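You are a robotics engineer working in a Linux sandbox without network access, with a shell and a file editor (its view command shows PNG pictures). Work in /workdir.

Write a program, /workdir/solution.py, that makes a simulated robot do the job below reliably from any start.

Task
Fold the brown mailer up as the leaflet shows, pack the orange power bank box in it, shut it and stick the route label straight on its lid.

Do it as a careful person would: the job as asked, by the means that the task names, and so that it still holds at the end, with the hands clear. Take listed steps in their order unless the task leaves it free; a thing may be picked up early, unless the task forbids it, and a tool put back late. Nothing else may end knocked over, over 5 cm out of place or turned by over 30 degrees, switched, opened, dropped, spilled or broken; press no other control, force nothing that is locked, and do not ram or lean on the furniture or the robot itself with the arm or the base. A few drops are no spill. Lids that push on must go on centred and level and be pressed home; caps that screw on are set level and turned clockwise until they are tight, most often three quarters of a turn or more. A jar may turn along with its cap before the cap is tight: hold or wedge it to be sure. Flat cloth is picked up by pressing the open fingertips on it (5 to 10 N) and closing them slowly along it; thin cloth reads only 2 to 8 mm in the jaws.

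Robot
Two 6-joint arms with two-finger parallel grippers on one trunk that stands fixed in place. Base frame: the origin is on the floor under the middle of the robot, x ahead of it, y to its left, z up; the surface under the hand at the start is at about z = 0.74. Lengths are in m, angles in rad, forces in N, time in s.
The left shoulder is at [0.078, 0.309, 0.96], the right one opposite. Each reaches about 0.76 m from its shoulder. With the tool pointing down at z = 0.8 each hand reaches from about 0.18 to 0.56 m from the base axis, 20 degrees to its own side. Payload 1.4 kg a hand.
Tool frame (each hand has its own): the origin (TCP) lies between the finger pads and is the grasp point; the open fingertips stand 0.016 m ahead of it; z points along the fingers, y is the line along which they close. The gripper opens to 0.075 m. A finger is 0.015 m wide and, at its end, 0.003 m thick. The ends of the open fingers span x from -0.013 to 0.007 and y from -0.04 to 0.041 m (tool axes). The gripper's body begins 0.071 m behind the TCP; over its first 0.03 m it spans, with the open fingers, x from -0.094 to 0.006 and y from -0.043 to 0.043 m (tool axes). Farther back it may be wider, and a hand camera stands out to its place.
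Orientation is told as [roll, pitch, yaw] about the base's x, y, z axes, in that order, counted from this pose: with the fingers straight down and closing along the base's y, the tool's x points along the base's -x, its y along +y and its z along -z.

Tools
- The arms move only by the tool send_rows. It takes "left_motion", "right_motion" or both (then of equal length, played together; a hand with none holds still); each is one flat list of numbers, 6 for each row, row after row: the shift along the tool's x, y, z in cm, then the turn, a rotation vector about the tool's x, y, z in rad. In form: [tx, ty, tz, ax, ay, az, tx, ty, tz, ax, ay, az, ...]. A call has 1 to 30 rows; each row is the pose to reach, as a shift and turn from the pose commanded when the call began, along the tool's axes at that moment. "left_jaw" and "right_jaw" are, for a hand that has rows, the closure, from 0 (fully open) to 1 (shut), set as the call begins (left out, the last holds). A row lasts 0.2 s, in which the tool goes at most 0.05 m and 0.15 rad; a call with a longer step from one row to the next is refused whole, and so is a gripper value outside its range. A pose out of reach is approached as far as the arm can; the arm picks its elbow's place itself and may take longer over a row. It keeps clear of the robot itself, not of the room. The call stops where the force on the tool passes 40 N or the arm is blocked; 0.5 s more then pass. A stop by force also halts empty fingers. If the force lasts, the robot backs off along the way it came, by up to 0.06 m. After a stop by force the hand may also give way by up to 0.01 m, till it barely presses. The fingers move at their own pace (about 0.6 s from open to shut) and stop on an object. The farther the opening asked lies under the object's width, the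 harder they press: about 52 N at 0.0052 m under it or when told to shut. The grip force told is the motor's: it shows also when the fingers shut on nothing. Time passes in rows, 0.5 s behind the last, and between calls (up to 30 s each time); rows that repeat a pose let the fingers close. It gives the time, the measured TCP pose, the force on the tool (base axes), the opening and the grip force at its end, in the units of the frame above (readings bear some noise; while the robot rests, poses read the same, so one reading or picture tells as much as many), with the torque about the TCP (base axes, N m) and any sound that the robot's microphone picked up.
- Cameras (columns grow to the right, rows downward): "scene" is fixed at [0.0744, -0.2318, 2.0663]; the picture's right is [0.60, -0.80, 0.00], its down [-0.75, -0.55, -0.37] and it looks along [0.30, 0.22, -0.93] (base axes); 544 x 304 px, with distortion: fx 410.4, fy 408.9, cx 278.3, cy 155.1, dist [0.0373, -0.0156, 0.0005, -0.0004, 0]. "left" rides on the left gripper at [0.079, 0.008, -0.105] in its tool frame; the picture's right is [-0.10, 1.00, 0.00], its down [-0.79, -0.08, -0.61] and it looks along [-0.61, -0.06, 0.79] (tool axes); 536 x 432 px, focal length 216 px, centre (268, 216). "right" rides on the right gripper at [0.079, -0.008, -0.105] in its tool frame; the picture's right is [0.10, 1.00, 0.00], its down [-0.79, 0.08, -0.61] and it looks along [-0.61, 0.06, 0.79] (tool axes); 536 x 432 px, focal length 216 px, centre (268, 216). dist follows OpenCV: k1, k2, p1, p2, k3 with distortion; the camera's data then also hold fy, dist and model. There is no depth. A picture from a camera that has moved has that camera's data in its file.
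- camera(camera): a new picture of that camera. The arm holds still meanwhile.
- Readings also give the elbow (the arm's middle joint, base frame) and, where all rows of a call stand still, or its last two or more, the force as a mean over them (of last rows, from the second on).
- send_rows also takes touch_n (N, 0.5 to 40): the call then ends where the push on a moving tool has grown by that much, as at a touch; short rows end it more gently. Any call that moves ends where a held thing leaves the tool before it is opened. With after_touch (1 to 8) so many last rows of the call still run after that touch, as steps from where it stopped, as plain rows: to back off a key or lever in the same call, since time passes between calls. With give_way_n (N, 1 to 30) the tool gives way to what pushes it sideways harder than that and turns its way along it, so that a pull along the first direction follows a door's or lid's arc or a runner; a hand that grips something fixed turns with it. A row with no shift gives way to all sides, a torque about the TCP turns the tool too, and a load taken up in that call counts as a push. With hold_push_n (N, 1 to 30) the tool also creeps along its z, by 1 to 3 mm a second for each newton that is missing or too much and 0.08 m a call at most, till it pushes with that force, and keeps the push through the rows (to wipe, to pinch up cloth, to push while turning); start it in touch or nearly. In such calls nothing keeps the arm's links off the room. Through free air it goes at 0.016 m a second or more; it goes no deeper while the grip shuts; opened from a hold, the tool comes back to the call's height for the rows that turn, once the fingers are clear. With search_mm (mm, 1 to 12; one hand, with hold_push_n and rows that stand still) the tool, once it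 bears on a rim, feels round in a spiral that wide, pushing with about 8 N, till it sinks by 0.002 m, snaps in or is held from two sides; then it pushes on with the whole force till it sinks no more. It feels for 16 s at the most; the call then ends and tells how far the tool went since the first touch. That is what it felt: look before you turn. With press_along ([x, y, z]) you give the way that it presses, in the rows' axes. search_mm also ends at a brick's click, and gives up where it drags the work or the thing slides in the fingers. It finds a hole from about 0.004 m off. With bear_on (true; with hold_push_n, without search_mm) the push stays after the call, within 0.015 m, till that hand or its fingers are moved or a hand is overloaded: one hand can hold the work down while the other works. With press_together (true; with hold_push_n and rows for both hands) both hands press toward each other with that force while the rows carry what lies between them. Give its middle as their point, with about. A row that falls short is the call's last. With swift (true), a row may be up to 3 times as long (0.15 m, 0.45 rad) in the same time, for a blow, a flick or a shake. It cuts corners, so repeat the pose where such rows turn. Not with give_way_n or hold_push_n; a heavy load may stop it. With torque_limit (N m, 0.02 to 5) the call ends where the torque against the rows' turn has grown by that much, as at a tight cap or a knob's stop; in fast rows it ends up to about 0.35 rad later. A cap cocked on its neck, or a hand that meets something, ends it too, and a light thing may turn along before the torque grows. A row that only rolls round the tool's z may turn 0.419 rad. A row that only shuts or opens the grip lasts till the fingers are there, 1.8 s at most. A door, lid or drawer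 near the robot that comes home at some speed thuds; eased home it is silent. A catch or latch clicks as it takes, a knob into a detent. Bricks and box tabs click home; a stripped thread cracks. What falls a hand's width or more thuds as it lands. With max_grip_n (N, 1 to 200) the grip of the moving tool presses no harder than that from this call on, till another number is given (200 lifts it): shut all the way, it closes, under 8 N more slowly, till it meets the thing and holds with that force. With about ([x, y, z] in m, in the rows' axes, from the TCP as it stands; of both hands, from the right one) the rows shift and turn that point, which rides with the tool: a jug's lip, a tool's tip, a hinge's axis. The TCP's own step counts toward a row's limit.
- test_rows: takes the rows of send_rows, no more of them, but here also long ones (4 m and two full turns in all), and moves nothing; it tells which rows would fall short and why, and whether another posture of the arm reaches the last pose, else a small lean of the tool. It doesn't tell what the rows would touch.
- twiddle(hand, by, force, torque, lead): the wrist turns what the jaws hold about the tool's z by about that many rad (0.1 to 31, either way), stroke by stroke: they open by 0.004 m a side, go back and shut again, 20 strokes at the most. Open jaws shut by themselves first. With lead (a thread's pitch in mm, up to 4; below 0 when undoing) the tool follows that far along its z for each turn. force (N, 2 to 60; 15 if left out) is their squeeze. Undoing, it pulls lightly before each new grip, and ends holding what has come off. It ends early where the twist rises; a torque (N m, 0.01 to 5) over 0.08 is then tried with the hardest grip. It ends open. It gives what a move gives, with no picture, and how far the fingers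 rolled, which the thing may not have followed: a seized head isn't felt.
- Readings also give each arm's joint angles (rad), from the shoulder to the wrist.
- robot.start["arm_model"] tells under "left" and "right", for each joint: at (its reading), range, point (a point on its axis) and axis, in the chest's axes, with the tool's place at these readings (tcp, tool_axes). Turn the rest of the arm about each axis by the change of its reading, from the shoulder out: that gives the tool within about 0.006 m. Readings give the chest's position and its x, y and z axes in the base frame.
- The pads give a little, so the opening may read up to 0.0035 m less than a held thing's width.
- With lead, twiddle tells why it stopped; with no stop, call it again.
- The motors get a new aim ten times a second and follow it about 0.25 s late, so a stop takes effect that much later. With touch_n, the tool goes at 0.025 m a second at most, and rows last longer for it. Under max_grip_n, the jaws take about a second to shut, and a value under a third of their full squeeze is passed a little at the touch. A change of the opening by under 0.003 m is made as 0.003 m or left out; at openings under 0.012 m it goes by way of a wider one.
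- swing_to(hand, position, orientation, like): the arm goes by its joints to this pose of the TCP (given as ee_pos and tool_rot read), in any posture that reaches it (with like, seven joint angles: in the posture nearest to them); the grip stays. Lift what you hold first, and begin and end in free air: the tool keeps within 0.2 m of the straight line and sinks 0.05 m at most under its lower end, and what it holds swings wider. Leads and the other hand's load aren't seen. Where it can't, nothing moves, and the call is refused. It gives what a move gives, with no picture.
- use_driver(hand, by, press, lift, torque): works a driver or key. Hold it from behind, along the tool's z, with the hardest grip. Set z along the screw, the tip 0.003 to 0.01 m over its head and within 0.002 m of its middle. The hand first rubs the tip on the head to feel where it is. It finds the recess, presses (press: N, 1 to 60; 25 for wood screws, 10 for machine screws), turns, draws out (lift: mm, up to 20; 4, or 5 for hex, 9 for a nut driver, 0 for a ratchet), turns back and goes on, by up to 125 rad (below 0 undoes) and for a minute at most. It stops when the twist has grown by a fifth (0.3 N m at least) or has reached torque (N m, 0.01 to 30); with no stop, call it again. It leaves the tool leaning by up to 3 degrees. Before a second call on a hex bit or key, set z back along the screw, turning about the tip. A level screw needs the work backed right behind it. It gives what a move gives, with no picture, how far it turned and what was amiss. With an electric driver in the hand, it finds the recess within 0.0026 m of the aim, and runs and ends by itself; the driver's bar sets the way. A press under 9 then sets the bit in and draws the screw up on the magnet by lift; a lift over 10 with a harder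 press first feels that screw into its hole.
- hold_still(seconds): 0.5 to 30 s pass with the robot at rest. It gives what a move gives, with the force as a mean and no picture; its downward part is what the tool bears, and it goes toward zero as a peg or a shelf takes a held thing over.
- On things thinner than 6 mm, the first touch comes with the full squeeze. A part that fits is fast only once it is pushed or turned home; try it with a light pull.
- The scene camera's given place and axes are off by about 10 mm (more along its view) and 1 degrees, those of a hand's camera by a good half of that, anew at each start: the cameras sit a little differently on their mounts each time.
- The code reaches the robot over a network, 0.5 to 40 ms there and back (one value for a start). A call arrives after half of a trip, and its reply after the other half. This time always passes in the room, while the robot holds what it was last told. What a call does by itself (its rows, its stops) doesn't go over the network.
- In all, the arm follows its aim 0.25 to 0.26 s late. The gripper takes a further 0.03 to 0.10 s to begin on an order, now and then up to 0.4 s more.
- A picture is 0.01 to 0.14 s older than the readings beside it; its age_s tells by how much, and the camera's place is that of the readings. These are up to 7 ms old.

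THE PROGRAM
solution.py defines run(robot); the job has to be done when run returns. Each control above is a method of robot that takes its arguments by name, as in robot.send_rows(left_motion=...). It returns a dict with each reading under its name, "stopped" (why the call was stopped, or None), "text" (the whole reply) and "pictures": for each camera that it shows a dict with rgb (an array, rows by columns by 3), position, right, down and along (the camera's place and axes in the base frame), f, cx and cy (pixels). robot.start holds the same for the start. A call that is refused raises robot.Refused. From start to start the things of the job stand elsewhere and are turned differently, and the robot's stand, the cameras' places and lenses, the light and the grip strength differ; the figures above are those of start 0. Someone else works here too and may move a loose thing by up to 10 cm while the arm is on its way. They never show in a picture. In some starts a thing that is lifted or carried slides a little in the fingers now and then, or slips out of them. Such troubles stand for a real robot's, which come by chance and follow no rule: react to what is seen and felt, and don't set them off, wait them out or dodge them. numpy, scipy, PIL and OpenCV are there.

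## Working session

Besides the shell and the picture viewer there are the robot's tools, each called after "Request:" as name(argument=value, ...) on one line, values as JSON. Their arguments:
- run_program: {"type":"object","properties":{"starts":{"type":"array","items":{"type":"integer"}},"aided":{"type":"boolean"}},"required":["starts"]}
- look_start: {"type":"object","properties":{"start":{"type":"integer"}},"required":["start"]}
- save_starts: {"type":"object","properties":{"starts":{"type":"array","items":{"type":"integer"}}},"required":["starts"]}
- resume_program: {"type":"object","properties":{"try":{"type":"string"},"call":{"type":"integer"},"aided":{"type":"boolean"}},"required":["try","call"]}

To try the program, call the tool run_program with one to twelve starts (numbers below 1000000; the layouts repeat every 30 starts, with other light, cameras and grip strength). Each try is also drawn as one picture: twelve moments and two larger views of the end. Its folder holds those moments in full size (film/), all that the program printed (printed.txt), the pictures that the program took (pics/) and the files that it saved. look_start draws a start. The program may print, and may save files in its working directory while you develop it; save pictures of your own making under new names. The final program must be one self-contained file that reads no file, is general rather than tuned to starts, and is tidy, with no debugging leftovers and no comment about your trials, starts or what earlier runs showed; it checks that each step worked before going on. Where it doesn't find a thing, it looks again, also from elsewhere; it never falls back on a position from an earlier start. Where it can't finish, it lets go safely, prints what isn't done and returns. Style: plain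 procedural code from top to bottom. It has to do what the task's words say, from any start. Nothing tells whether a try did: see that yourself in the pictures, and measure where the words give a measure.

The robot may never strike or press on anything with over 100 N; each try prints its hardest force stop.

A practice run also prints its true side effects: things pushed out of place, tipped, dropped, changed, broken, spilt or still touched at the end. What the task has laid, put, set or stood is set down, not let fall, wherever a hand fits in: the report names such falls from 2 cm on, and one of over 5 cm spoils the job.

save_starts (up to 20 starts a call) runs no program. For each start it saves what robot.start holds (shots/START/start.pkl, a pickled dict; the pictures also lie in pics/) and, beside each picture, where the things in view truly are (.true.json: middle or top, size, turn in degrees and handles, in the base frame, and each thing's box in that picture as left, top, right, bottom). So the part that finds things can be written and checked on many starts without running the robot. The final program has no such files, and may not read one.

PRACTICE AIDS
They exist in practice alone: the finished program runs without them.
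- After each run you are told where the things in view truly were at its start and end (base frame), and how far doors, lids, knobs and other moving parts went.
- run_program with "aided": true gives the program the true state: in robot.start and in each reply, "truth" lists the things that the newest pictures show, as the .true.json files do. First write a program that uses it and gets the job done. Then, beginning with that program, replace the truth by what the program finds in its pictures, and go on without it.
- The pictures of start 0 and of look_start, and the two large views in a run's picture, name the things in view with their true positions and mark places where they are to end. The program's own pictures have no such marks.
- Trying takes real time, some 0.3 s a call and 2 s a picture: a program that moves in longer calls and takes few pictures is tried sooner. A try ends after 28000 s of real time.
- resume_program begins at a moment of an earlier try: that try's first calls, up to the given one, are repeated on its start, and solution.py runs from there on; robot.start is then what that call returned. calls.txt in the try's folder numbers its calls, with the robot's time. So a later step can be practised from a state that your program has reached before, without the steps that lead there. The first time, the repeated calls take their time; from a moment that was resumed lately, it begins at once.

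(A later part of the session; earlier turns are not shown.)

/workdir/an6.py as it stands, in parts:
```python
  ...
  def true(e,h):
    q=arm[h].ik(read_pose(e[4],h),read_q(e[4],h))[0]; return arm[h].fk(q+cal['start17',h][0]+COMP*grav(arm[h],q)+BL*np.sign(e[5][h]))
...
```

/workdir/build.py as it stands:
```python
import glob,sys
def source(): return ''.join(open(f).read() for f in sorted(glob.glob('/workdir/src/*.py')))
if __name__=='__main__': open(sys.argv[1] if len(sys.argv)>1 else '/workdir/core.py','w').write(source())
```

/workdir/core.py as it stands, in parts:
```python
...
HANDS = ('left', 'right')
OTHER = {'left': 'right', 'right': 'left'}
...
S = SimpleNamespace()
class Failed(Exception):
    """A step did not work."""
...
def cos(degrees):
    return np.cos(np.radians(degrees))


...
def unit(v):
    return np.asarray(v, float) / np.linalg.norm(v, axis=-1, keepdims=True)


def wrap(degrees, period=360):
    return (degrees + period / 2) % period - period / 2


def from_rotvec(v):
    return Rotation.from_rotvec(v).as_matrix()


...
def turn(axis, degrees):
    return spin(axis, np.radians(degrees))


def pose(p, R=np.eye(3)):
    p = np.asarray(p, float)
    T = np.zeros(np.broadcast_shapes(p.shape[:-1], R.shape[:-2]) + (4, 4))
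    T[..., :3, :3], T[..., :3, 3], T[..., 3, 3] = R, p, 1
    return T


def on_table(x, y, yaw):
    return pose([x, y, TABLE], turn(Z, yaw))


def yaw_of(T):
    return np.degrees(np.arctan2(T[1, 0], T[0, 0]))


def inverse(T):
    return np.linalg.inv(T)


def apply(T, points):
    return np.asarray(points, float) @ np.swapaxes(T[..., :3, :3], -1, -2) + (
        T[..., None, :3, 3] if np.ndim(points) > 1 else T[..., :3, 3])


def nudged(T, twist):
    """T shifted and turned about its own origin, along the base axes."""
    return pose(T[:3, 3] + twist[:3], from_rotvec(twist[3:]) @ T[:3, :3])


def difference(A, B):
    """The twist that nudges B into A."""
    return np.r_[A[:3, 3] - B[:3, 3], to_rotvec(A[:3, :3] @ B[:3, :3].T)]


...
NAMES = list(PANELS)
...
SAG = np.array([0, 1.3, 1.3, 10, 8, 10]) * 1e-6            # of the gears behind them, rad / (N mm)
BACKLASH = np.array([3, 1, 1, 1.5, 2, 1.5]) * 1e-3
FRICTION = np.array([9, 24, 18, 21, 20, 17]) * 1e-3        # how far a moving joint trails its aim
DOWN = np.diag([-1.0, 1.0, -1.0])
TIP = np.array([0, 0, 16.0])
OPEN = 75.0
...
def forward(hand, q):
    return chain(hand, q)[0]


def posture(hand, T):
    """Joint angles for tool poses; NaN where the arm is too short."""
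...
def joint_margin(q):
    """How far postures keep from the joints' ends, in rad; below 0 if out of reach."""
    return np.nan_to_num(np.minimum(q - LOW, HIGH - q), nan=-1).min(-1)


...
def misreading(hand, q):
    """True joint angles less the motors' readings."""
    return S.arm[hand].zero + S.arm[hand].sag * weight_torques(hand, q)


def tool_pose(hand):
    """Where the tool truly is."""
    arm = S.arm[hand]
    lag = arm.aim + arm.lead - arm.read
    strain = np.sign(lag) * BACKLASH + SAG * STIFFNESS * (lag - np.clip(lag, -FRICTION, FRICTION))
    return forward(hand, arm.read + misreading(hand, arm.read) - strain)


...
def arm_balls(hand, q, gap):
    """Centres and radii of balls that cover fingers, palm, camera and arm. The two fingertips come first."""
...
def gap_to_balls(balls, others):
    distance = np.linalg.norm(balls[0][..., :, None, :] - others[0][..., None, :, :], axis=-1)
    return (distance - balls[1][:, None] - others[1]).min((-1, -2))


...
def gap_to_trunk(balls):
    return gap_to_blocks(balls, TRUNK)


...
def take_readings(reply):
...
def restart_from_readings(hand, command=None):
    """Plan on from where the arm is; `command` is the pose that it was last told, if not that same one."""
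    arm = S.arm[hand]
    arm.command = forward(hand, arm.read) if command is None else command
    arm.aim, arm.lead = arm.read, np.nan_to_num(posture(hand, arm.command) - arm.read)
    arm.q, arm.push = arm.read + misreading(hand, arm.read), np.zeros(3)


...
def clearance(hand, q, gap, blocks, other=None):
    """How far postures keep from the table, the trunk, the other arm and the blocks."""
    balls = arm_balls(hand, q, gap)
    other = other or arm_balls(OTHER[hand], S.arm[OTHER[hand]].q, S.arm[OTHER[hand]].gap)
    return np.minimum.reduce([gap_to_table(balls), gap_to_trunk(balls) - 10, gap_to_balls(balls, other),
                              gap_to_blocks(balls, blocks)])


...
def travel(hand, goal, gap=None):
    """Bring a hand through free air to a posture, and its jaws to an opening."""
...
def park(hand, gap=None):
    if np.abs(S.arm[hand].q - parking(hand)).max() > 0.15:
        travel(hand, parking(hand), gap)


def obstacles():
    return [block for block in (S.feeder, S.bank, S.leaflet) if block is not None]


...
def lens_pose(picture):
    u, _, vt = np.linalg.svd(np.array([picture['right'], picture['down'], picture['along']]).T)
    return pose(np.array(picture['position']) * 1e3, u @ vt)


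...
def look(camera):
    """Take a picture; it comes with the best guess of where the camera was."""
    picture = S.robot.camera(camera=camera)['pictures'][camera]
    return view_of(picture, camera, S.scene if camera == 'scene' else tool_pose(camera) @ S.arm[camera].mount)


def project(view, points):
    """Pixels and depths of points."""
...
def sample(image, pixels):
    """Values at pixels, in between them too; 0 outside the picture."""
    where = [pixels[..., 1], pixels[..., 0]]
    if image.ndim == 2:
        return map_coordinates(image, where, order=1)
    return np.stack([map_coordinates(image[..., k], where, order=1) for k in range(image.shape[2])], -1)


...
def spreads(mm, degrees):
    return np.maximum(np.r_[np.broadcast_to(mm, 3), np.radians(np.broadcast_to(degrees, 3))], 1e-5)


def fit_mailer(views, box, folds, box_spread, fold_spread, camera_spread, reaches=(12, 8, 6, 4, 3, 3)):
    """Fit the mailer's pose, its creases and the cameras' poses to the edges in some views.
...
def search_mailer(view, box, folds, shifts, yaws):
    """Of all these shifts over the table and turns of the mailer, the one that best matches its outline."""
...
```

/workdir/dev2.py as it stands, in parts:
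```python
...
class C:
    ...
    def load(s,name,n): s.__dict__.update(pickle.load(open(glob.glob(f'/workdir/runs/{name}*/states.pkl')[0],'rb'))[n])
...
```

```bash
cd /workdir/src; cat > e_calibrate.py <<'E'
# ---------------------------------------------------------------- calibrating the arms on the flat blank

FINGERTIPS = np.array([[5.5, -39.4, 16], [5.5, 39.4, 16]])     # the corners that the hand's camera sees
ZERO_SPREAD = np.array([8, 18, 18, 40, 35, 35]) * 1e-3


def wake_up(robot):
    S.robot, S.arm = robot, {}
    S.scene = lens_pose(robot.start['pictures']['scene'])
    S.box, S.folds = pose([0, 0, -1e4]), {name: 0.0 for name in NAMES[1:]}
    S.feeder = S.bank = S.leaflet = None
    for hand in HANDS:
        S.arm[hand] = SimpleNamespace(zero=np.zeros(6), sag=SAG, friction=FRICTION, lost=False)
    take_readings(robot.start)
    for hand in HANDS:
        arm = S.arm[hand]
        arm.mount = arm.given_mount = inverse(forward(hand, arm.read)) @ lens_pose(robot.start['pictures'][hand])
        restart_from_readings(hand)
        arm.lost = True


def viewing_postures(hand, count):
    """Postures, as unlike as may be, from which the hand's camera sees much of the blank."""
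    random = np.random.default_rng(1)
    n = 3000
    tilt, bearing, roll = 45 * np.sqrt(random.random(n)), random.uniform(0, 360, n), random.uniform(0, 360, n)
    R = turn(Z, bearing) @ turn(Y, tilt) @ turn(Z, roll) @ DOWN
    middle = apply(S.box, [0, 50, 0])
    T = pose(middle + random.uniform([-220, -250, 95], [120, 250, 190], (n, 3)), R)
    q = posture(hand, T)
    camera = T @ S.arm[hand].mount
    usable = joint_margin(q) > 0.15
    usable &= (unit(middle - camera[:, :3, 3]) * (camera[:, :3, :3] @ unit([0, -0.3, 1]))).sum(1) > cos(27)
    q = q[usable]
    q = q[clearance(hand, q, OPEN, obstacles()) > 35]
    if len(q) < count:
        raise Failed(f'the {hand} hand cannot look at the blank')
    scaled, chosen = q * [1.5, 0.7, 0.7, 1, 1.5, 1], [q[:, 5].argmin()]
    while len(chosen) < count:
        chosen.append(np.linalg.norm(scaled[:, None] - scaled[chosen], axis=2).min(1).argmax())
    return sorted(q[chosen], key=lambda p: p[5])


def find_fingertips(views):
    """The pixels of the open fingertips: the ends of what never shows card in the hand's pictures."""
    warmth = np.max([cv2.GaussianBlur(view.rgb[..., 0] - view.rgb[..., 2], (0, 0), 0.7) for view in views], 0)
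    guesses = project(SimpleNamespace(**{**vars(views[0]), 'T': S.arm[views[0].camera].mount}), FINGERTIPS)[0]
    tips = []
    for guess in guesses:
        grid = guess + np.stack(np.meshgrid(np.arange(-40, 40, 0.25), np.arange(-35, 45, 0.25)), -1)
        patch = sample(warmth, grid)
        _, parts = cv2.connectedComponents((patch < 0.55 * np.percentile(patch, 70) + 5).astype(np.uint8))
        finger = parts == np.bincount(parts[-1], weights=parts[-1] > 0).argmax()
        rows, columns = np.nonzero(finger)
        end = rows < rows.min() + 8
        if rows.min() == 0 or not 8 < end.sum() / 4 < 80:
            return None
        tips.append([grid[0, 0, 0] + columns[end].mean() / 4, grid[rows.min(), 0, 1]])
    return np.array(tips)


def solve_calibration(sightings, tips, blank):
    """Find the joints' zeros, the cameras' mounts and the blank's pose that explain all the sightings."""
    def unpack(x):
        for hand, part in zip(HANDS, x[3:].reshape(2, -1)):
            arm = S.arm[hand]
            arm.zero, arm.sag = part[:6] * ZERO_SPREAD, SAG * (1 + 0.3 * part[6:12])
            arm.mount = nudged(arm.given_mount, part[12:] * spreads(7, 1.3))
        return on_table(*(blank[:2, 3] + 25 * x[:2]), yaw_of(blank) + 1.5 * x[2])

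    def misses(x):
        box, parts = unpack(x), [x]
        for hand in HANDS:
            own = [s for s in sightings if s.view.camera == hand]
            if own:
                read = np.array([s.read for s in own])
                tools = forward(hand, read + misreading(hand, read) - BACKLASH * np.array([s.heading for s in own]))
                cameras = blank @ inverse(box) @ tools @ S.arm[hand].mount
                parts += [s.whiten @ difference(camera, s.view.T) for s, camera in zip(own, cameras)]
            if tips.get(hand) is not None:
                lens = SimpleNamespace(**{**vars(own[0].view), 'T': S.arm[hand].mount})
                parts.append((project(lens, FINGERTIPS)[0] - tips[hand]).ravel() * 1.5)
        return np.concatenate(parts)

    result = least_squares(misses, np.zeros(39), loss='soft_l1', f_scale=2, max_nfev=12)
    return unpack(result.x), np.sqrt(np.mean(result.fun ** 2))


def sight_blank(hand, blank):
    """Where the hand's camera is, told by the blank's outline; None if that is not plain to see."""
    view = look(hand)
    found, _ = search_mailer(view, S.box, S.folds, np.arange(-64, 65, 8), (-8, -4, 0, 4, 8))
    view.T = blank @ inverse(found) @ view.T
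    fit = fit_mailer([view], blank, S.folds, spreads(0, 0), {}, spreads(25, 7), (20, 14, 10, 6, 4, 3, 3))
    if fit.count < 70 or fit.share < 0.85:
        return None
    covariance = fit.covariance[-6:, -6:] + np.diag(spreads(0.7, 0.15) ** 2)
    arm = S.arm[hand]
    return SimpleNamespace(view=view, read=arm.read, heading=np.sign(arm.lead), lag=arm.aim + arm.lead - arm.read,
                           whiten=np.linalg.inv(np.linalg.cholesky(covariance)))


def calibrate():
    blank, sightings, tips = S.box, [], {}
    for hand in HANDS:
        for q in viewing_postures(hand, 10):
            travel(hand, q, OPEN)
            sighting = sight_blank(hand, blank)
            if sighting:
                sightings.append(sighting)
                if len(sightings) % 3 == 1:
                    S.box, _ = solve_calibration(sightings, tips, blank)
        own = [s for s in sightings if s.view.camera == hand]
        tips[hand] = find_fingertips([s.view for s in own]) if len(own) > 4 else None
        park(hand)
    S.box, misfit = solve_calibration(sightings, tips, blank)
    return sightings, tips, misfit


E
cd ..; python build.py; cat > harness.py <<'E'
"""dev only: truth helpers, snapshots for resume, dry run"""
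import pickle,glob,copy,sys,time
import core
from core import *
np.set_printoptions(precision=1,suppress=True,linewidth=200)
TN={'front':'front wall','back':'back wall','lid':'lid','tuck':'tuck flap'}
for m,s in (('+','right '),('-','left ')):
    for a,b in (('front ear','front ear'),('back ear','back ear'),('outer','outer wall'),('top','wall top'),('inner','inner wall'),('wing','lid wing')): TN[a+m]=s+b
class Spy:
    def __init__(s,rb): s.rb=rb; s.start=rb.start; s.Refused=rb.Refused; s.n=0; s.truth={}; s.fresh=set(); s.pics=[]; s.snaps={}; s.take(rb.start); s.t=0
    def take(s,r):
        if r.get('truth'): s.fresh={t['name'] for t in r['truth']}
        for t in r.get('truth',[]): s.truth[t['name']]=t
        s.t=r.get('t',getattr(s,'t',0))
    def __getattr__(s,name):
        def f(**k):
            r=getattr(s.rb,name)(**k); s.n+=name!='test_rows'; s.take(r)
            for l in r.get('text','').split('\n'):
                if 'sound' in l or 'heard' in l: print('   ',s.n,l)
            if name=='camera':
                c=k['camera']; p=dict(r['pictures'][c]); s.pics.append(dict(n=s.n,camera=c,picture=p,T=S.scene if c=='scene' else tool_pose(c)@S.arm[c].mount,truth=copy.deepcopy(s.truth),fresh=set(s.fresh),box=S.box,folds=dict(S.folds),arm=copy.deepcopy(S.arm)))
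            return r
        return f
def begin(robot,res=None):
    spy=Spy(robot)
    if not res: wake_up(spy); return spy
    d=pickle.load(open(glob.glob(f'/workdir/runs/{res[0]}*/snaps.pkl')[0],'rb'))[res[1]]
    vars(S).update(d['S']); S.robot=spy; spy.n=res[1]; spy.truth={**d['truth'],**spy.truth}; return spy
def snap(tag=''):
    r=S.robot; r.snaps[r.n]=copy.deepcopy(dict(S={k:v for k,v in vars(S).items() if k!='robot'},truth=r.truth)); print('== snap',r.n,tag,'t=%.0f'%r.t,flush=True); save()
def save(): pickle.dump(S.robot.snaps,open('snaps.pkl','wb')); pickle.dump(S.robot.pics,open('pics.pkl','wb'))
def true_box(T=None):
    t=(T or S.robot.truth)['brown mailer']; return on_table(*np.array(t['centre'][:2])*1e3,t['yaw'])
def true_folds(T=None): T=T or S.robot.truth; return {k:T.get('brown mailer '+TN[k],{}).get('now',0.) for k in NAMES[1:]}
def block(t,size): return pose(np.array(t['centre'])*1e3,turn(Z,t['yaw'])),np.array(size)/2
def true_room():
    T=S.robot.truth; S.leaflet=(pose([800,100,840]),np.array([160,450,110]))
    if 'orange power bank box' in T: S.bank=block(T['orange power bank box'],(110,50,30))
    if 'route label' in T:
        t=T['route label']; S.feeder=(on_table(*np.array(t['centre'][:2])*1e3,t['yaw'])@pose([0,32,38]),np.array([62,75,38]))
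def sync(): S.box=true_box()@getattr(S,'bias',np.eye(4)); S.folds=true_folds()
def show(tag,h=None,tip=TIP):
    r=S.robot; t=r.truth['brown mailer']; b=(inverse(S.box)@[*np.array(t['centre'])*1e3,1])[:3]-[0,0,1.5]
    f=' '.join(f"{''.join(w[0] for w in k.split()) if ' ' in k else k[:2].rstrip('+-')}{k[-1] if k[-1] in '+-' else ''}={v:.0f}"+('' if 'brown mailer '+TN[k] in r.fresh else '?') for k,v in true_folds().items() if abs(v)>1.5)
    print(r.n,tag,'' if h is None else np.round(apply(inverse(S.box)@tool_pose(h),tip)).astype(int),f,'| box',np.round(b).astype(int),'%.0f'%wrap(t['yaw']-yaw_of(S.box)),t['tilt'] or '',flush=True)
def guarded(f):
    def run(robot):
        try: f(robot)
        except Failed as e:
            import traceback; print('FAILED',[(x.name,x.lineno) for x in traceback.extract_tb(e.__traceback__)][1:4],e)
        finally: save()
    return run
E
cat > solution.py <<'E'
import sys; sys.path.insert(0,'/workdir')
from harness import *
@guarded
def run(robot):
    begin(robot); true_room()
    for h in HANDS: park(h,OPEN)
    v=look('scene'); true_room(); b,_=search_mailer(v,on_table(420,80,0),S.folds,np.arange(-270,271,15),np.arange(0,360,6))
    S.box=fit_mailer([v],b,S.folds,spreads([30,30,0],[0,0,10]),{},spreads([1,1,15],.01),(5,4,3,3)).box
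    sg,tips,mis=calibrate(); pickle.dump((sg,tips),open('cal.pkl','wb'))
    print(len(sg),{h:None if t is None else t.ravel() for h,t in tips.items()},'%.2f'%mis,difference(S.box,true_box())*[1,1,1,57,57,57])
    snap('calibrated')
E
cat > dry.py <<'E'
import sys,os,pickle,json,runpy,glob,traceback
import harness
from harness import *
class Mock:
    class Refused(Exception): pass
    def __init__(s,n,res=None):
        st=pickle.load(open(f'/workdir/shots/{n}/start.pkl','rb')); st['truth']=json.load(open(f'/workdir/shots/{n}/pics/000_scene.true.json'))['things']
        s.start=st; s.r=dict(st); s.r['text']=''; s.t=0; s.seen={0}; s.gap={h:75 for h in HANDS}
        s.T={h:pose(np.array(st[h+'_ee_pos'])*1e3,Rotation.from_euler('xyz',st[h+'_tool_rot']).as_matrix()@DOWN) for h in HANDS}
        if res:
            d=pickle.load(open(glob.glob(f'/workdir/runs/{res[0]}*/snaps.pkl')[0],'rb'))[int(res[1])]; s.r['truth']=list(d['truth'].values())
            s.T={h:d['S']['arm'][h].command for h in HANDS}; s.gap={h:d['S']['arm'][h].gap for h in HANDS}
            for h in HANDS: s.set(h,s.T[h])
            s.start=dict(s.r)
    def warn(s,t):
        l=str([f.lineno for f in traceback.extract_stack() if 'solution' in f.filename or f.filename.endswith('ops.py')])
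        if l not in s.seen: s.seen.add(l); so.write('!! '+l+t+'\n')
    def set(s,h,T):
        s.T[h]=T; q=posture(h,T); o=OTHER[h]
        if joint_margin(q)<-.006: s.warn(f'range {h} {np.round(q,2).tolist()}'); return
        b=arm_balls(h,q,s.gap[h]); g=gap_to_trunk(b); d=gap_to_balls(b,arm_balls(o,posture(o,s.T[o]),s.gap[o]))
        if g<0 or d<0: s.warn(f'{h} trunk {g:.0f} hands {d:.0f}')
        if hasattr(S,'arm') and h in S.arm and hasattr(S.arm[h],'aim') and s.last: T=forward(h,S.arm[h].aim); q=S.arm[h].aim
        s.r[h+'_ee_pos']=list(T[:3,3]/1e3); s.r[h+'_tool_rot']=list(Rotation.from_matrix(T[:3,:3]@DOWN).as_euler('xyz')); s.r[h+'_joint angles']=list(np.insert(q,2,0)); s.r[h+'_finger_gap']=max(s.gap[h],2)/1e3
    last=False
    def swing_to(s,hand,position,orientation,like=None): s.set(hand,pose(np.array(position)*1e3,Rotation.from_euler('xyz',orientation).as_matrix()@DOWN)); return s.out(2)
    def out(s,t): s.t+=t; s.r['t']=s.t; return dict(s.r)
    def send_rows(s,**k):
        T0=dict(s.T); R={h:np.reshape(k[h+'_motion'],(-1,6)) for h in HANDS if h+'_motion' in k}; n=len(next(iter(R.values())))
        for h in R: s.gap[h]=(1-k[h+'_jaw'])*75 if h+'_jaw' in k else s.gap[h]
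        for i in range(n):
            s.last=i==n-1
            for h in R: s.set(h,T0[h]@pose(R[h][i,:3]*10,from_rotvec(R[h][i,3:])))
        return s.out(n*.2+.5)
    def hold_still(s,seconds): return s.out(seconds)
    def camera(s,camera): return dict(s.r)
so=sys.stdout
if __name__=='__main__':
    os.makedirs('tmp/dry',exist_ok=True); m=Mock(int(sys.argv[1]),sys.argv[2:]); os.chdir('tmp/dry'); S.dry=True
    class Q:
        def write(s,t):
            if 'FAILED' in t: s.on=1
            if getattr(s,'on',0): so.write(t)
        def flush(s): pass
    if not os.environ.get('V'): sys.stdout=Q()
    runpy.run_path('/workdir/solution.py')['run'](m)
    so.write(f'dry end t={m.t:.0f}\n')
E
for n in 22 15 5; do V=1 python dry.py $n 2>&1 | tail -5; done
```

```text
0 {'left': None, 'right': None} 0.00 [16.4 23.5  0.   0.   0.  -0.7]
== snap 49 calibrated t=105
dry end t=105
1 {'left': None, 'right': None} 8.04 [-99.7  37.9   0.    0.    0.   -0.4]
== snap 49 calibrated t=108
dry end t=108
0 {'left': None, 'right': None} 0.00 [ 15.5 -31.1   0.    0.    0.    0.6]
== snap 49 calibrated t=104
dry end t=104
```

Request:
run_program(starts=[22,15,20], aided=true)

```text
start 22: the program ran to its end; ended at 112 s after 49 calls; force stops 0; side effects: none; picture: runs/034_start22/film.png
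truly, at the start (base frame, m): brown mailer middle [0.358, -0.009, 0.741], turned -56.0 degrees; orange power bank box middle [0.404, 0.321, 0.755], turned 10.0 degrees; brown mailer inside top [0.361, -0.006, 0.743], turned -56.0 degrees; route label middle [0.483, -0.341, 0.815], turned -88.0 degrees; brown mailer left wall top middle [0.274, 0.117, 0.741], turned to -0.0 degrees (shut 90.0, open 0.0); brown mailer left outer wall middle [0.293, 0.09, 0.741], turned to -0.0 degrees (shut 90.0, open 0.0); brown mailer left back ear middle [0.365, 0.125, 0.741], turned to 0.0 degrees (shut 90.0, open 0.0); brown mailer left inner wall middle [0.257, 0.144, 0.741], turned to -0.0 degrees (shut 90.0, open 0.0); brown mailer left front ear middle [0.232, 0.037, 0.741], turned to -0.0 degrees (shut 90.0, open 0.0); brown mailer left lid wing middle [0.437, 0.162, 0.741], turned to 0.0 degrees (shut 90.0, open 0.0); brown mailer back wall middle [0.426, 0.036, 0.741], turned to -0.0 degrees (shut 90.0, open 0.0); brown mailer front wall middle [0.291, -0.053, 0.741], turned to 0.0 degrees (shut 90.0, open 0.0); brown mailer lid middle [0.492, 0.08, 0.741], turned to -0.0 degrees (shut 90.0, open 0.0); brown mailer tuck flap middle [0.555, 0.122, 0.741], turned to -0.0 degrees (shut 90.0, open 0.0); brown mailer right back ear middle [0.484, -0.054, 0.741], turned to 0.0 degrees (shut 90.0, open 0.0); brown mailer right outer wall middle [0.423, -0.107, 0.741], turned to -0.0 degrees (shut 90.0, open 0.0)
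truly, at the end (base frame, m): brown mailer middle [0.358, -0.009, 0.741], turned -56.0 degrees; orange power bank box middle [0.404, 0.321, 0.755], turned 10.0 degrees; brown mailer inside top [0.361, -0.006, 0.743], turned -56.0 degrees; route label middle [0.483, -0.341, 0.815], turned -88.0 degrees; brown mailer left inner wall middle [0.257, 0.144, 0.741], turned to -0.0 degrees (shut 90.0, open 0.0); label feeder middle [0.529, -0.34, 0.777], turned -88.0 degrees; brown mailer left wall top middle [0.274, 0.117, 0.741], turned to -0.0 degrees (shut 90.0, open 0.0); brown mailer left back ear middle [0.365, 0.125, 0.741], turned to 0.0 degrees (shut 90.0, open 0.0); brown mailer right front ear middle [0.351, -0.142, 0.741], turned to -0.0 degrees (shut 90.0, open 0.0); brown mailer left lid wing middle [0.437, 0.162, 0.741], turned to 0.0 degrees (shut 90.0, open 0.0)
truly, parts that move: brown mailer left wall top turns from 90 (shut) to 0 (open) degrees: -0 at the start, -0 to -0 on the way, -0 at the end; brown mailer left outer wall turns from 90 (shut) to 0 (open) degrees: -0 at the start, -0 to -0 on the way, -0 at the end; brown mailer left back ear turns from 90 (shut) to 0 (open) degrees: 0 at the start, 0 to 0 on the way, 0 at the end; brown mailer left inner wall turns from 90 (shut) to 0 (open) degrees: -0 at the start, -0 to -0 on the way, -0 at the end; brown mailer left front ear turns from 90 (shut) to 0 (open) degrees: -0 at the start, -0 to -0 on the way, -0 at the end; brown mailer left lid wing turns from 90 (shut) to 0 (open) degrees: 0 at the start, 0 to 0 on the way, 0 at the end; brown mailer back wall turns from 90 (shut) to 0 (open) degrees: -0 at the start, -0 to -0 on the way, -0 at the end; brown mailer front wall turns from 90 (shut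) to 0 (open) degrees: 0 at the start, 0 to 0 on the way, 0 at the end
20 {'left': array([206.8, 193.3, 328. , 183.1]), 'right': array([195.4, 170.7, 330.9, 182.8])} 1.00 [ 6.4 11.5  0.   0.   0.   1.8]
== snap 49 calibrated t=112

start 15: the program ran to its end; ended at 111 s after 49 calls; force stops 0; side effects: none; picture: runs/034_start15/film.png
truly, at the start (base frame, m): brown mailer middle [0.533, 0.051, 0.741], turned 101.0 degrees; orange power bank box middle [0.46, 0.42, 0.755], turned -104.0 degrees; brown mailer inside top [0.529, 0.05, 0.743], turned 101.0 degrees; route label middle [0.678, -0.298, 0.815], turned -93.0 degrees; brown mailer right lid wing middle [0.357, 0.116, 0.741], turned to 0.0 degrees (shut 90.0, open 0.0); brown mailer right back ear middle [0.434, 0.141, 0.741], turned to 0.0 degrees (shut 90.0, open 0.0); brown mailer tuck flap middle [0.301, 0.005, 0.741], turned to -0.0 degrees (shut 90.0, open 0.0); brown mailer lid middle [0.376, 0.02, 0.741], turned to -0.0 degrees (shut 90.0, open 0.0); brown mailer back wall middle [0.454, 0.035, 0.741], turned to -0.0 degrees (shut 90.0, open 0.0); brown mailer right wall top middle [0.504, 0.199, 0.741], turned to -0.0 degrees (shut 90.0, open 0.0); brown mailer right outer wall middle [0.51, 0.166, 0.741], turned to -0.0 degrees (shut 90.0, open 0.0); brown mailer right inner wall middle [0.498, 0.23, 0.741], turned to -0.0 degrees (shut 90.0, open 0.0); brown mailer left lid wing middle [0.395, -0.077, 0.741], turned to 0.0 degrees (shut 90.0, open 0.0); brown mailer left back ear middle [0.476, -0.07, 0.741], turned to 0.0 degrees (shut 90.0, open 0.0); brown mailer right front ear middle [0.591, 0.171, 0.741], turned to -0.0 degrees (shut 90.0, open 0.0); brown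 mailer front wall middle [0.612, 0.066, 0.741], turned to 0.0 degrees (shut 90.0, open 0.0)
truly, at the end (base frame, m): brown mailer middle [0.533, 0.051, 0.741], turned 101.0 degrees; orange power bank box middle [0.46, 0.42, 0.755], turned -104.0 degrees; brown mailer inside top [0.529, 0.05, 0.743], turned 101.0 degrees; route label middle [0.678, -0.298, 0.815], turned -93.0 degrees; brown mailer right inner wall middle [0.498, 0.23, 0.741], turned to -0.0 degrees (shut 90.0, open 0.0); brown mailer right lid wing middle [0.357, 0.116, 0.741], turned to 0.0 degrees (shut 90.0, open 0.0); brown mailer right wall top middle [0.504, 0.199, 0.741], turned to -0.0 degrees (shut 90.0, open 0.0)
truly, parts that move: brown mailer right lid wing turns from 90 (shut) to 0 (open) degrees: 0 at the start, 0 to 0 on the way, 0 at the end; brown mailer right back ear turns from 90 (shut) to 0 (open) degrees: 0 at the start, 0 to 0 on the way, 0 at the end; brown mailer tuck flap turns from 90 (shut) to 0 (open) degrees: -0 at the start, -0 to -0 on the way, -0 at the end; brown mailer lid turns from 90 (shut) to 0 (open) degrees: -0 at the start, -0 to -0 on the way, -0 at the end; brown mailer back wall turns from 90 (shut) to 0 (open) degrees: -0 at the start, -0 to -0 on the way, -0 at the end; brown mailer right wall top turns from 90 (shut) to 0 (open) degrees: -0 at the start, -0 to -0 on the way, -0 at the end; brown mailer right outer wall turns from 90 (shut) to 0 (open) degrees: -0 at the start, -0 to -0 on the way, -0 at the end; brown mailer right inner wall turns from 90 (shut) to 0 (open) degrees: -0 at the start, -0 to -0 on the way, -0 at the end
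20 {'left': array([220.3, 206.9, 331. , 198.3]), 'right': array([209.7, 195.6, 329.8, 204.1])} 1.14 [-12.    9.7   0.    0.    0.    1.3]
== snap 49 calibrated t=111

start 20: the program ran to its end; ended at 110 s after 50 calls; force stops 0; side effects: none; picture: runs/034_start20/film.png
truly, at the start (base frame, m): brown mailer middle [0.437, 0.27, 0.741], turned 131.0 degrees; orange power bank box middle [0.548, 0.511, 0.755], turned 50.0 degrees; brown mailer inside top [0.434, 0.267, 0.743], turned 131.0 degrees; route label middle [0.513, -0.206, 0.815], turned -59.0 degrees; brown mailer right inner wall middle [0.316, 0.407, 0.741], turned to -0.0 degrees (shut 90.0, open 0.0); brown mailer right wall top middle [0.337, 0.383, 0.741], turned to -0.0 degrees (shut 90.0, open 0.0); label feeder middle [0.552, -0.182, 0.777], turned -59.0 degrees; brown mailer right outer wall middle [0.359, 0.358, 0.741], turned to -0.0 degrees (shut 90.0, open 0.0); brown mailer right front ear middle [0.426, 0.403, 0.741], turned to -0.0 degrees (shut 90.0, open 0.0); brown mailer right back ear middle [0.306, 0.297, 0.741], turned to 0.0 degrees (shut 90.0, open 0.0); brown mailer right lid wing middle [0.251, 0.237, 0.741], turned to 0.0 degrees (shut 90.0, open 0.0)
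truly, at the end (base frame, m): brown mailer middle [0.437, 0.27, 0.741], turned 131.0 degrees; orange power bank box middle [0.548, 0.511, 0.755], turned 50.0 degrees; brown mailer inside top [0.434, 0.267, 0.743], turned 131.0 degrees; route label middle [0.513, -0.206, 0.815], turned -59.0 degrees; brown mailer right inner wall middle [0.316, 0.407, 0.741], turned to -0.0 degrees (shut 90.0, open 0.0); brown mailer right wall top middle [0.337, 0.383, 0.741], turned to -0.0 degrees (shut 90.0, open 0.0); brown mailer right outer wall middle [0.359, 0.358, 0.741], turned to -0.0 degrees (shut 90.0, open 0.0); brown mailer right back ear middle [0.306, 0.297, 0.741], turned to 0.0 degrees (shut 90.0, open 0.0); brown mailer right front ear middle [0.426, 0.403, 0.741], turned to -0.0 degrees (shut 90.0, open 0.0); brown mailer right lid wing middle [0.251, 0.237, 0.741], turned to 0.0 degrees (shut 90.0, open 0.0); brown mailer back wall middle [0.376, 0.216, 0.741], turned to -0.0 degrees (shut 90.0, open 0.0); brown mailer front wall middle [0.498, 0.323, 0.741], turned to 0.0 degrees (shut 90.0, open 0.0); brown mailer lid middle [0.317, 0.163, 0.741], turned to -0.0 degrees (shut 90.0, open 0.0); brown mailer tuck flap middle [0.26, 0.113, 0.741], turned to -0.0 degrees (shut 90.0, open 0.0)
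truly, parts that move: brown mailer right inner wall turns from 90 (shut) to 0 (open) degrees: -0 at the start, -0 to -0 on the way, -0 at the end; brown mailer right wall top turns from 90 (shut) to 0 (open) degrees: -0 at the start, -0 to -0 on the way, -0 at the end; brown mailer right outer wall turns from 90 (shut) to 0 (open) degrees: -0 at the start, -0 to -0 on the way, -0 at the end; brown mailer right front ear turns from 90 (shut) to 0 (open) degrees: -0 at the start, -0 to -0 on the way, -0 at the end; brown mailer right back ear turns from 90 (shut) to 0 (open) degrees: 0 at the start, 0 to 0 on the way, 0 at the end; brown mailer right lid wing turns from 90 (shut) to 0 (open) degrees: 0 at the start, 0 to 0 on the way, 0 at the end; brown mailer back wall turns from 90 (shut) to 0 (open) degrees: -0 at the start, -0 to -0 on the way, -0 at the end; brown mailer front wall turns from 90 (shut) to 0 (open) degrees: 0 at the start, 0 to 0 on the way, 0 at the end
20 {'left': array([208.9, 197.9, 329.6, 187. ]), 'right': array([206.9, 182.7, 329.4, 193.6])} 3.00 [  1.  -10.9   0.    0.    0.   -1.2]
== snap 50 calibrated t=110
```

```bash
cd /workdir; cat > t4.py <<'E'
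from harness import *
import core
ims=[]
for n in (22,15,20):
    d=max(pickle.load(open(f'runs/034_start{n}/snaps.pkl','rb')).items())[1]; vars(S).update(d['S']); sg,tips=pickle.load(open(f'runs/034_start{n}/cal.pkl','rb'))
    blank=pickle.load(open(f'runs/034_start{n}/pics.pkl','rb'))[1]['box']; tb=true_box(d['truth'])
    for tp in (tips,{}):
        box,mis=solve_calibration(sg,tp,blank); print(n,'%.2f'%mis,difference(box,tb)*[1,1,1,57,57,57])
        for h in HANDS:
            a=S.arm[h]; lens=SimpleNamespace(**{**vars(sg[0].view),'T':a.mount}); print('  ',h,a.zero*1e3,a.sag[1:]/SAG[1:],difference(a.mount,a.given_mount)*[1,1,1,57,57,57],(project(lens,FINGERTIPS)[0]-tips[h]).ravel())
    E=np.array([difference(blank@inverse(box)@forward(s.view.camera,s.read+misreading(s.view.camera,s.read)-BACKLASH*s.heading)@S.arm[s.view.camera].mount,s.view.T)*[1,1,1,57,57,57] for s in sg]); print('   rms',E.std(0),'max',np.abs(E).max(0))
    for h in HANDS:
        w=np.max([s.view.rgb[...,0]-s.view.rgb[...,2] for s in sg if s.view.camera==h],0); im=cv2.cvtColor(cv2.resize(np.clip(w*2,0,255).astype('u1')[150:260,170:370],None,fx=2,fy=2),cv2.COLOR_GRAY2BGR)
        for t in tips[h]: cv2.circle(im,(int((t[0]-170+.5)*2),int((t[1]-150+.5)*2)),2,(0,0,255),-1)
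        ims.append(im)
cv2.imwrite('tmp/a.png',np.vstack([np.hstack(ims[0::2]),np.hstack(ims[1::2])]))
E
python t4.py 2>&1 | grep -v Warn
```

```text
22 1.00 [ 6.4 11.5  0.   0.   0.   1.8]
   left [-22.6  -6.1   0.    2.7  29.4 -60.8] [0.7 1.  1.1 0.7 1. ] [-1.9  1.9 -0.7  0.4  0.1  0.2] [ 0.2  0.  -0.2 -0.1]
   right [ 24.7  -9.2  -9.1 -65.6 -30.1 -57.5] [0.9 0.9 0.8 0.9 1. ] [-14.1   4.    9.    0.3  -0.6   0. ] [ 0.4  0.2 -0.4  0.3]
22 1.01 [ 6.4 11.8  0.   0.   0.   1.8]
   left [-23.2  -5.8   0.8   1.9  29.5 -50.6] [0.7 1.  1.1 0.6 1. ] [-2.   3.1 -1.1  0.4  0.1  0.8] [-0.3  0.3 -1.1 -0.9]
   right [ 25.5  -9.2 -10.  -65.1 -29.9 -39.3] [0.9 0.9 0.9 1.  1. ] [-13.7   1.9   9.3   0.3  -0.7  -1. ] [1.9 0.  0.8 2.3]
   rms [1.2 2.1 1.5 0.4 0.2 0.2] max [4.1 4.7 2.4 0.8 0.8 0.4]
15 1.14 [-12.    9.7   0.    0.    0.    1.3]
   left [-18.   -3.5   6.5  62.1  14.1  35.3] [0.6 1.2 1.2 1.1 1. ] [14.  -4.2 -6.3  0.1  0.1 -0.2] [ 0.5  0.2 -0.3  0.2]
   right [14.9 -4.7  6.4 10.  -4.8 33.1] [0.6 1.  1.2 1.1 1. ] [ 4.  -1.6  2.7 -0.1  0.2  1. ] [ 0.7  0.3 -0.4 -0.2]
15 1.15 [-12.    9.1   0.    0.    0.    1.2]
   left [-17.   -3.    5.1  62.8  14.1  32.9] [0.6 1.2 1.2 1.1 1. ] [14.3 -4.5 -6.   0.1  0.1 -0.3] [ 0.6  0.6 -0.   0.8]
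   right [14.2 -4.4  7.1  9.4 -4.6 34.2] [0.6 1.  1.2 1.1 1. ] [ 4.1 -1.9  2.2 -0.2  0.2  0.9] [ 1.3 -0.  -0.3 -0.5]
   rms [1.3 1.8 2.2 0.3 0.2 0.2] max [3.8 4.2 6.1 0.7 0.8 0.6]
20 3.00 [  1.  -10.9   0.    0.    0.   -1.2]
   left [ 20.1  -7.9  -0.7 -14.5 -15.5 -16.1] [0.5 1.  0.9 0.7 1. ] [ 1.1 -0.6  0.8 -0.2 -0.3  0.3] [ 0.3 -0.3 -0.5 -0. ]
   right [-43.4  23.9 -36.7 105.6   6.6 -62.5] [1.1 1.1 1.  0.7 1. ] [-1.9 -1.4  2.8  0.  -0.5 -0.3] [ 0.1  1.  -0.2  1.3]
20 3.03 [ 0.4 -9.4  0.   0.   0.  -1.1]
   left [ 17.   -7.9   2.1 -17.4 -15.6 -14.9] [0.6 1.  0.9 0.6 1. ] [ 1.  -0.2 -0.2 -0.2 -0.3  0.4] [ 0.3 -1.2 -1.2 -1. ]
   right [-41.4  19.9 -39.5 109.2   6.6 -54.1] [1.2 1.1 1.1 0.8 1. ] [-1.3 -2.7  5.2 -0.  -0.4 -0.9] [0.1 3.7 1.  5.1]
   rms [2.4 1.9 4.4 0.7 0.6 0.2] max [ 8.5  6.8 16.2  2.7  2.2  0.7]
```

View /workdir/tmp/a.png

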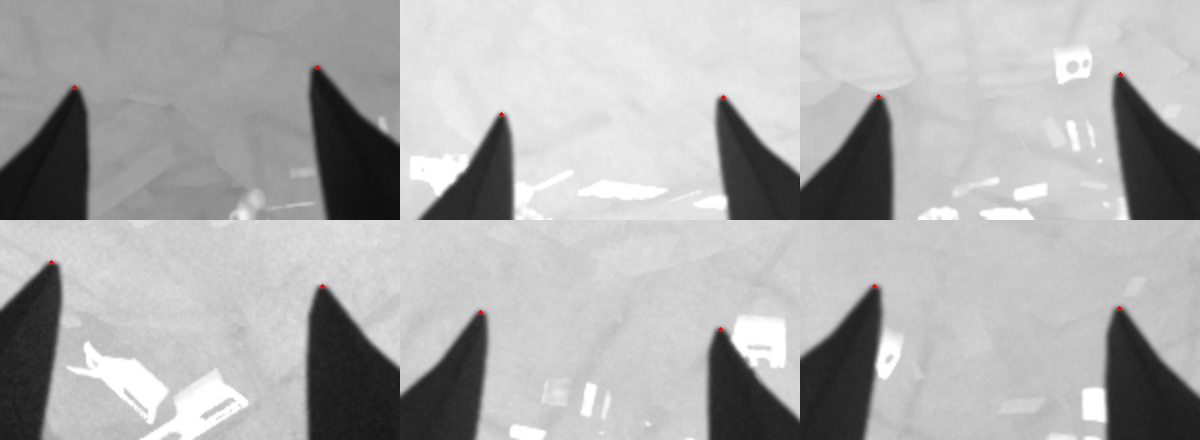

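```bash
cd /workdir; ls; wc -l src/*.py
```

```text
__pycache__
an1.py
an10.py
an11.py
an12.py
an2.py
an3.py
an4.py
an5.py
an6.py
an7.py
an8.py
an9.py
build.py
core.py
dev0.py
dev1.py
dev2.py
dry.py
half.npy
harness.py
kin.py
ops.py
pics
runs
sheet.py
shots
solution.py
src
start0
t1.py
t2.py
t3.py
t4.py
tmp
  164 src/a_geometry.py
  132 src/b_arm.py
  197 src/c_motion.py
  203 src/d_vision.py
  119 src/e_calibrate.py
  815 total
```

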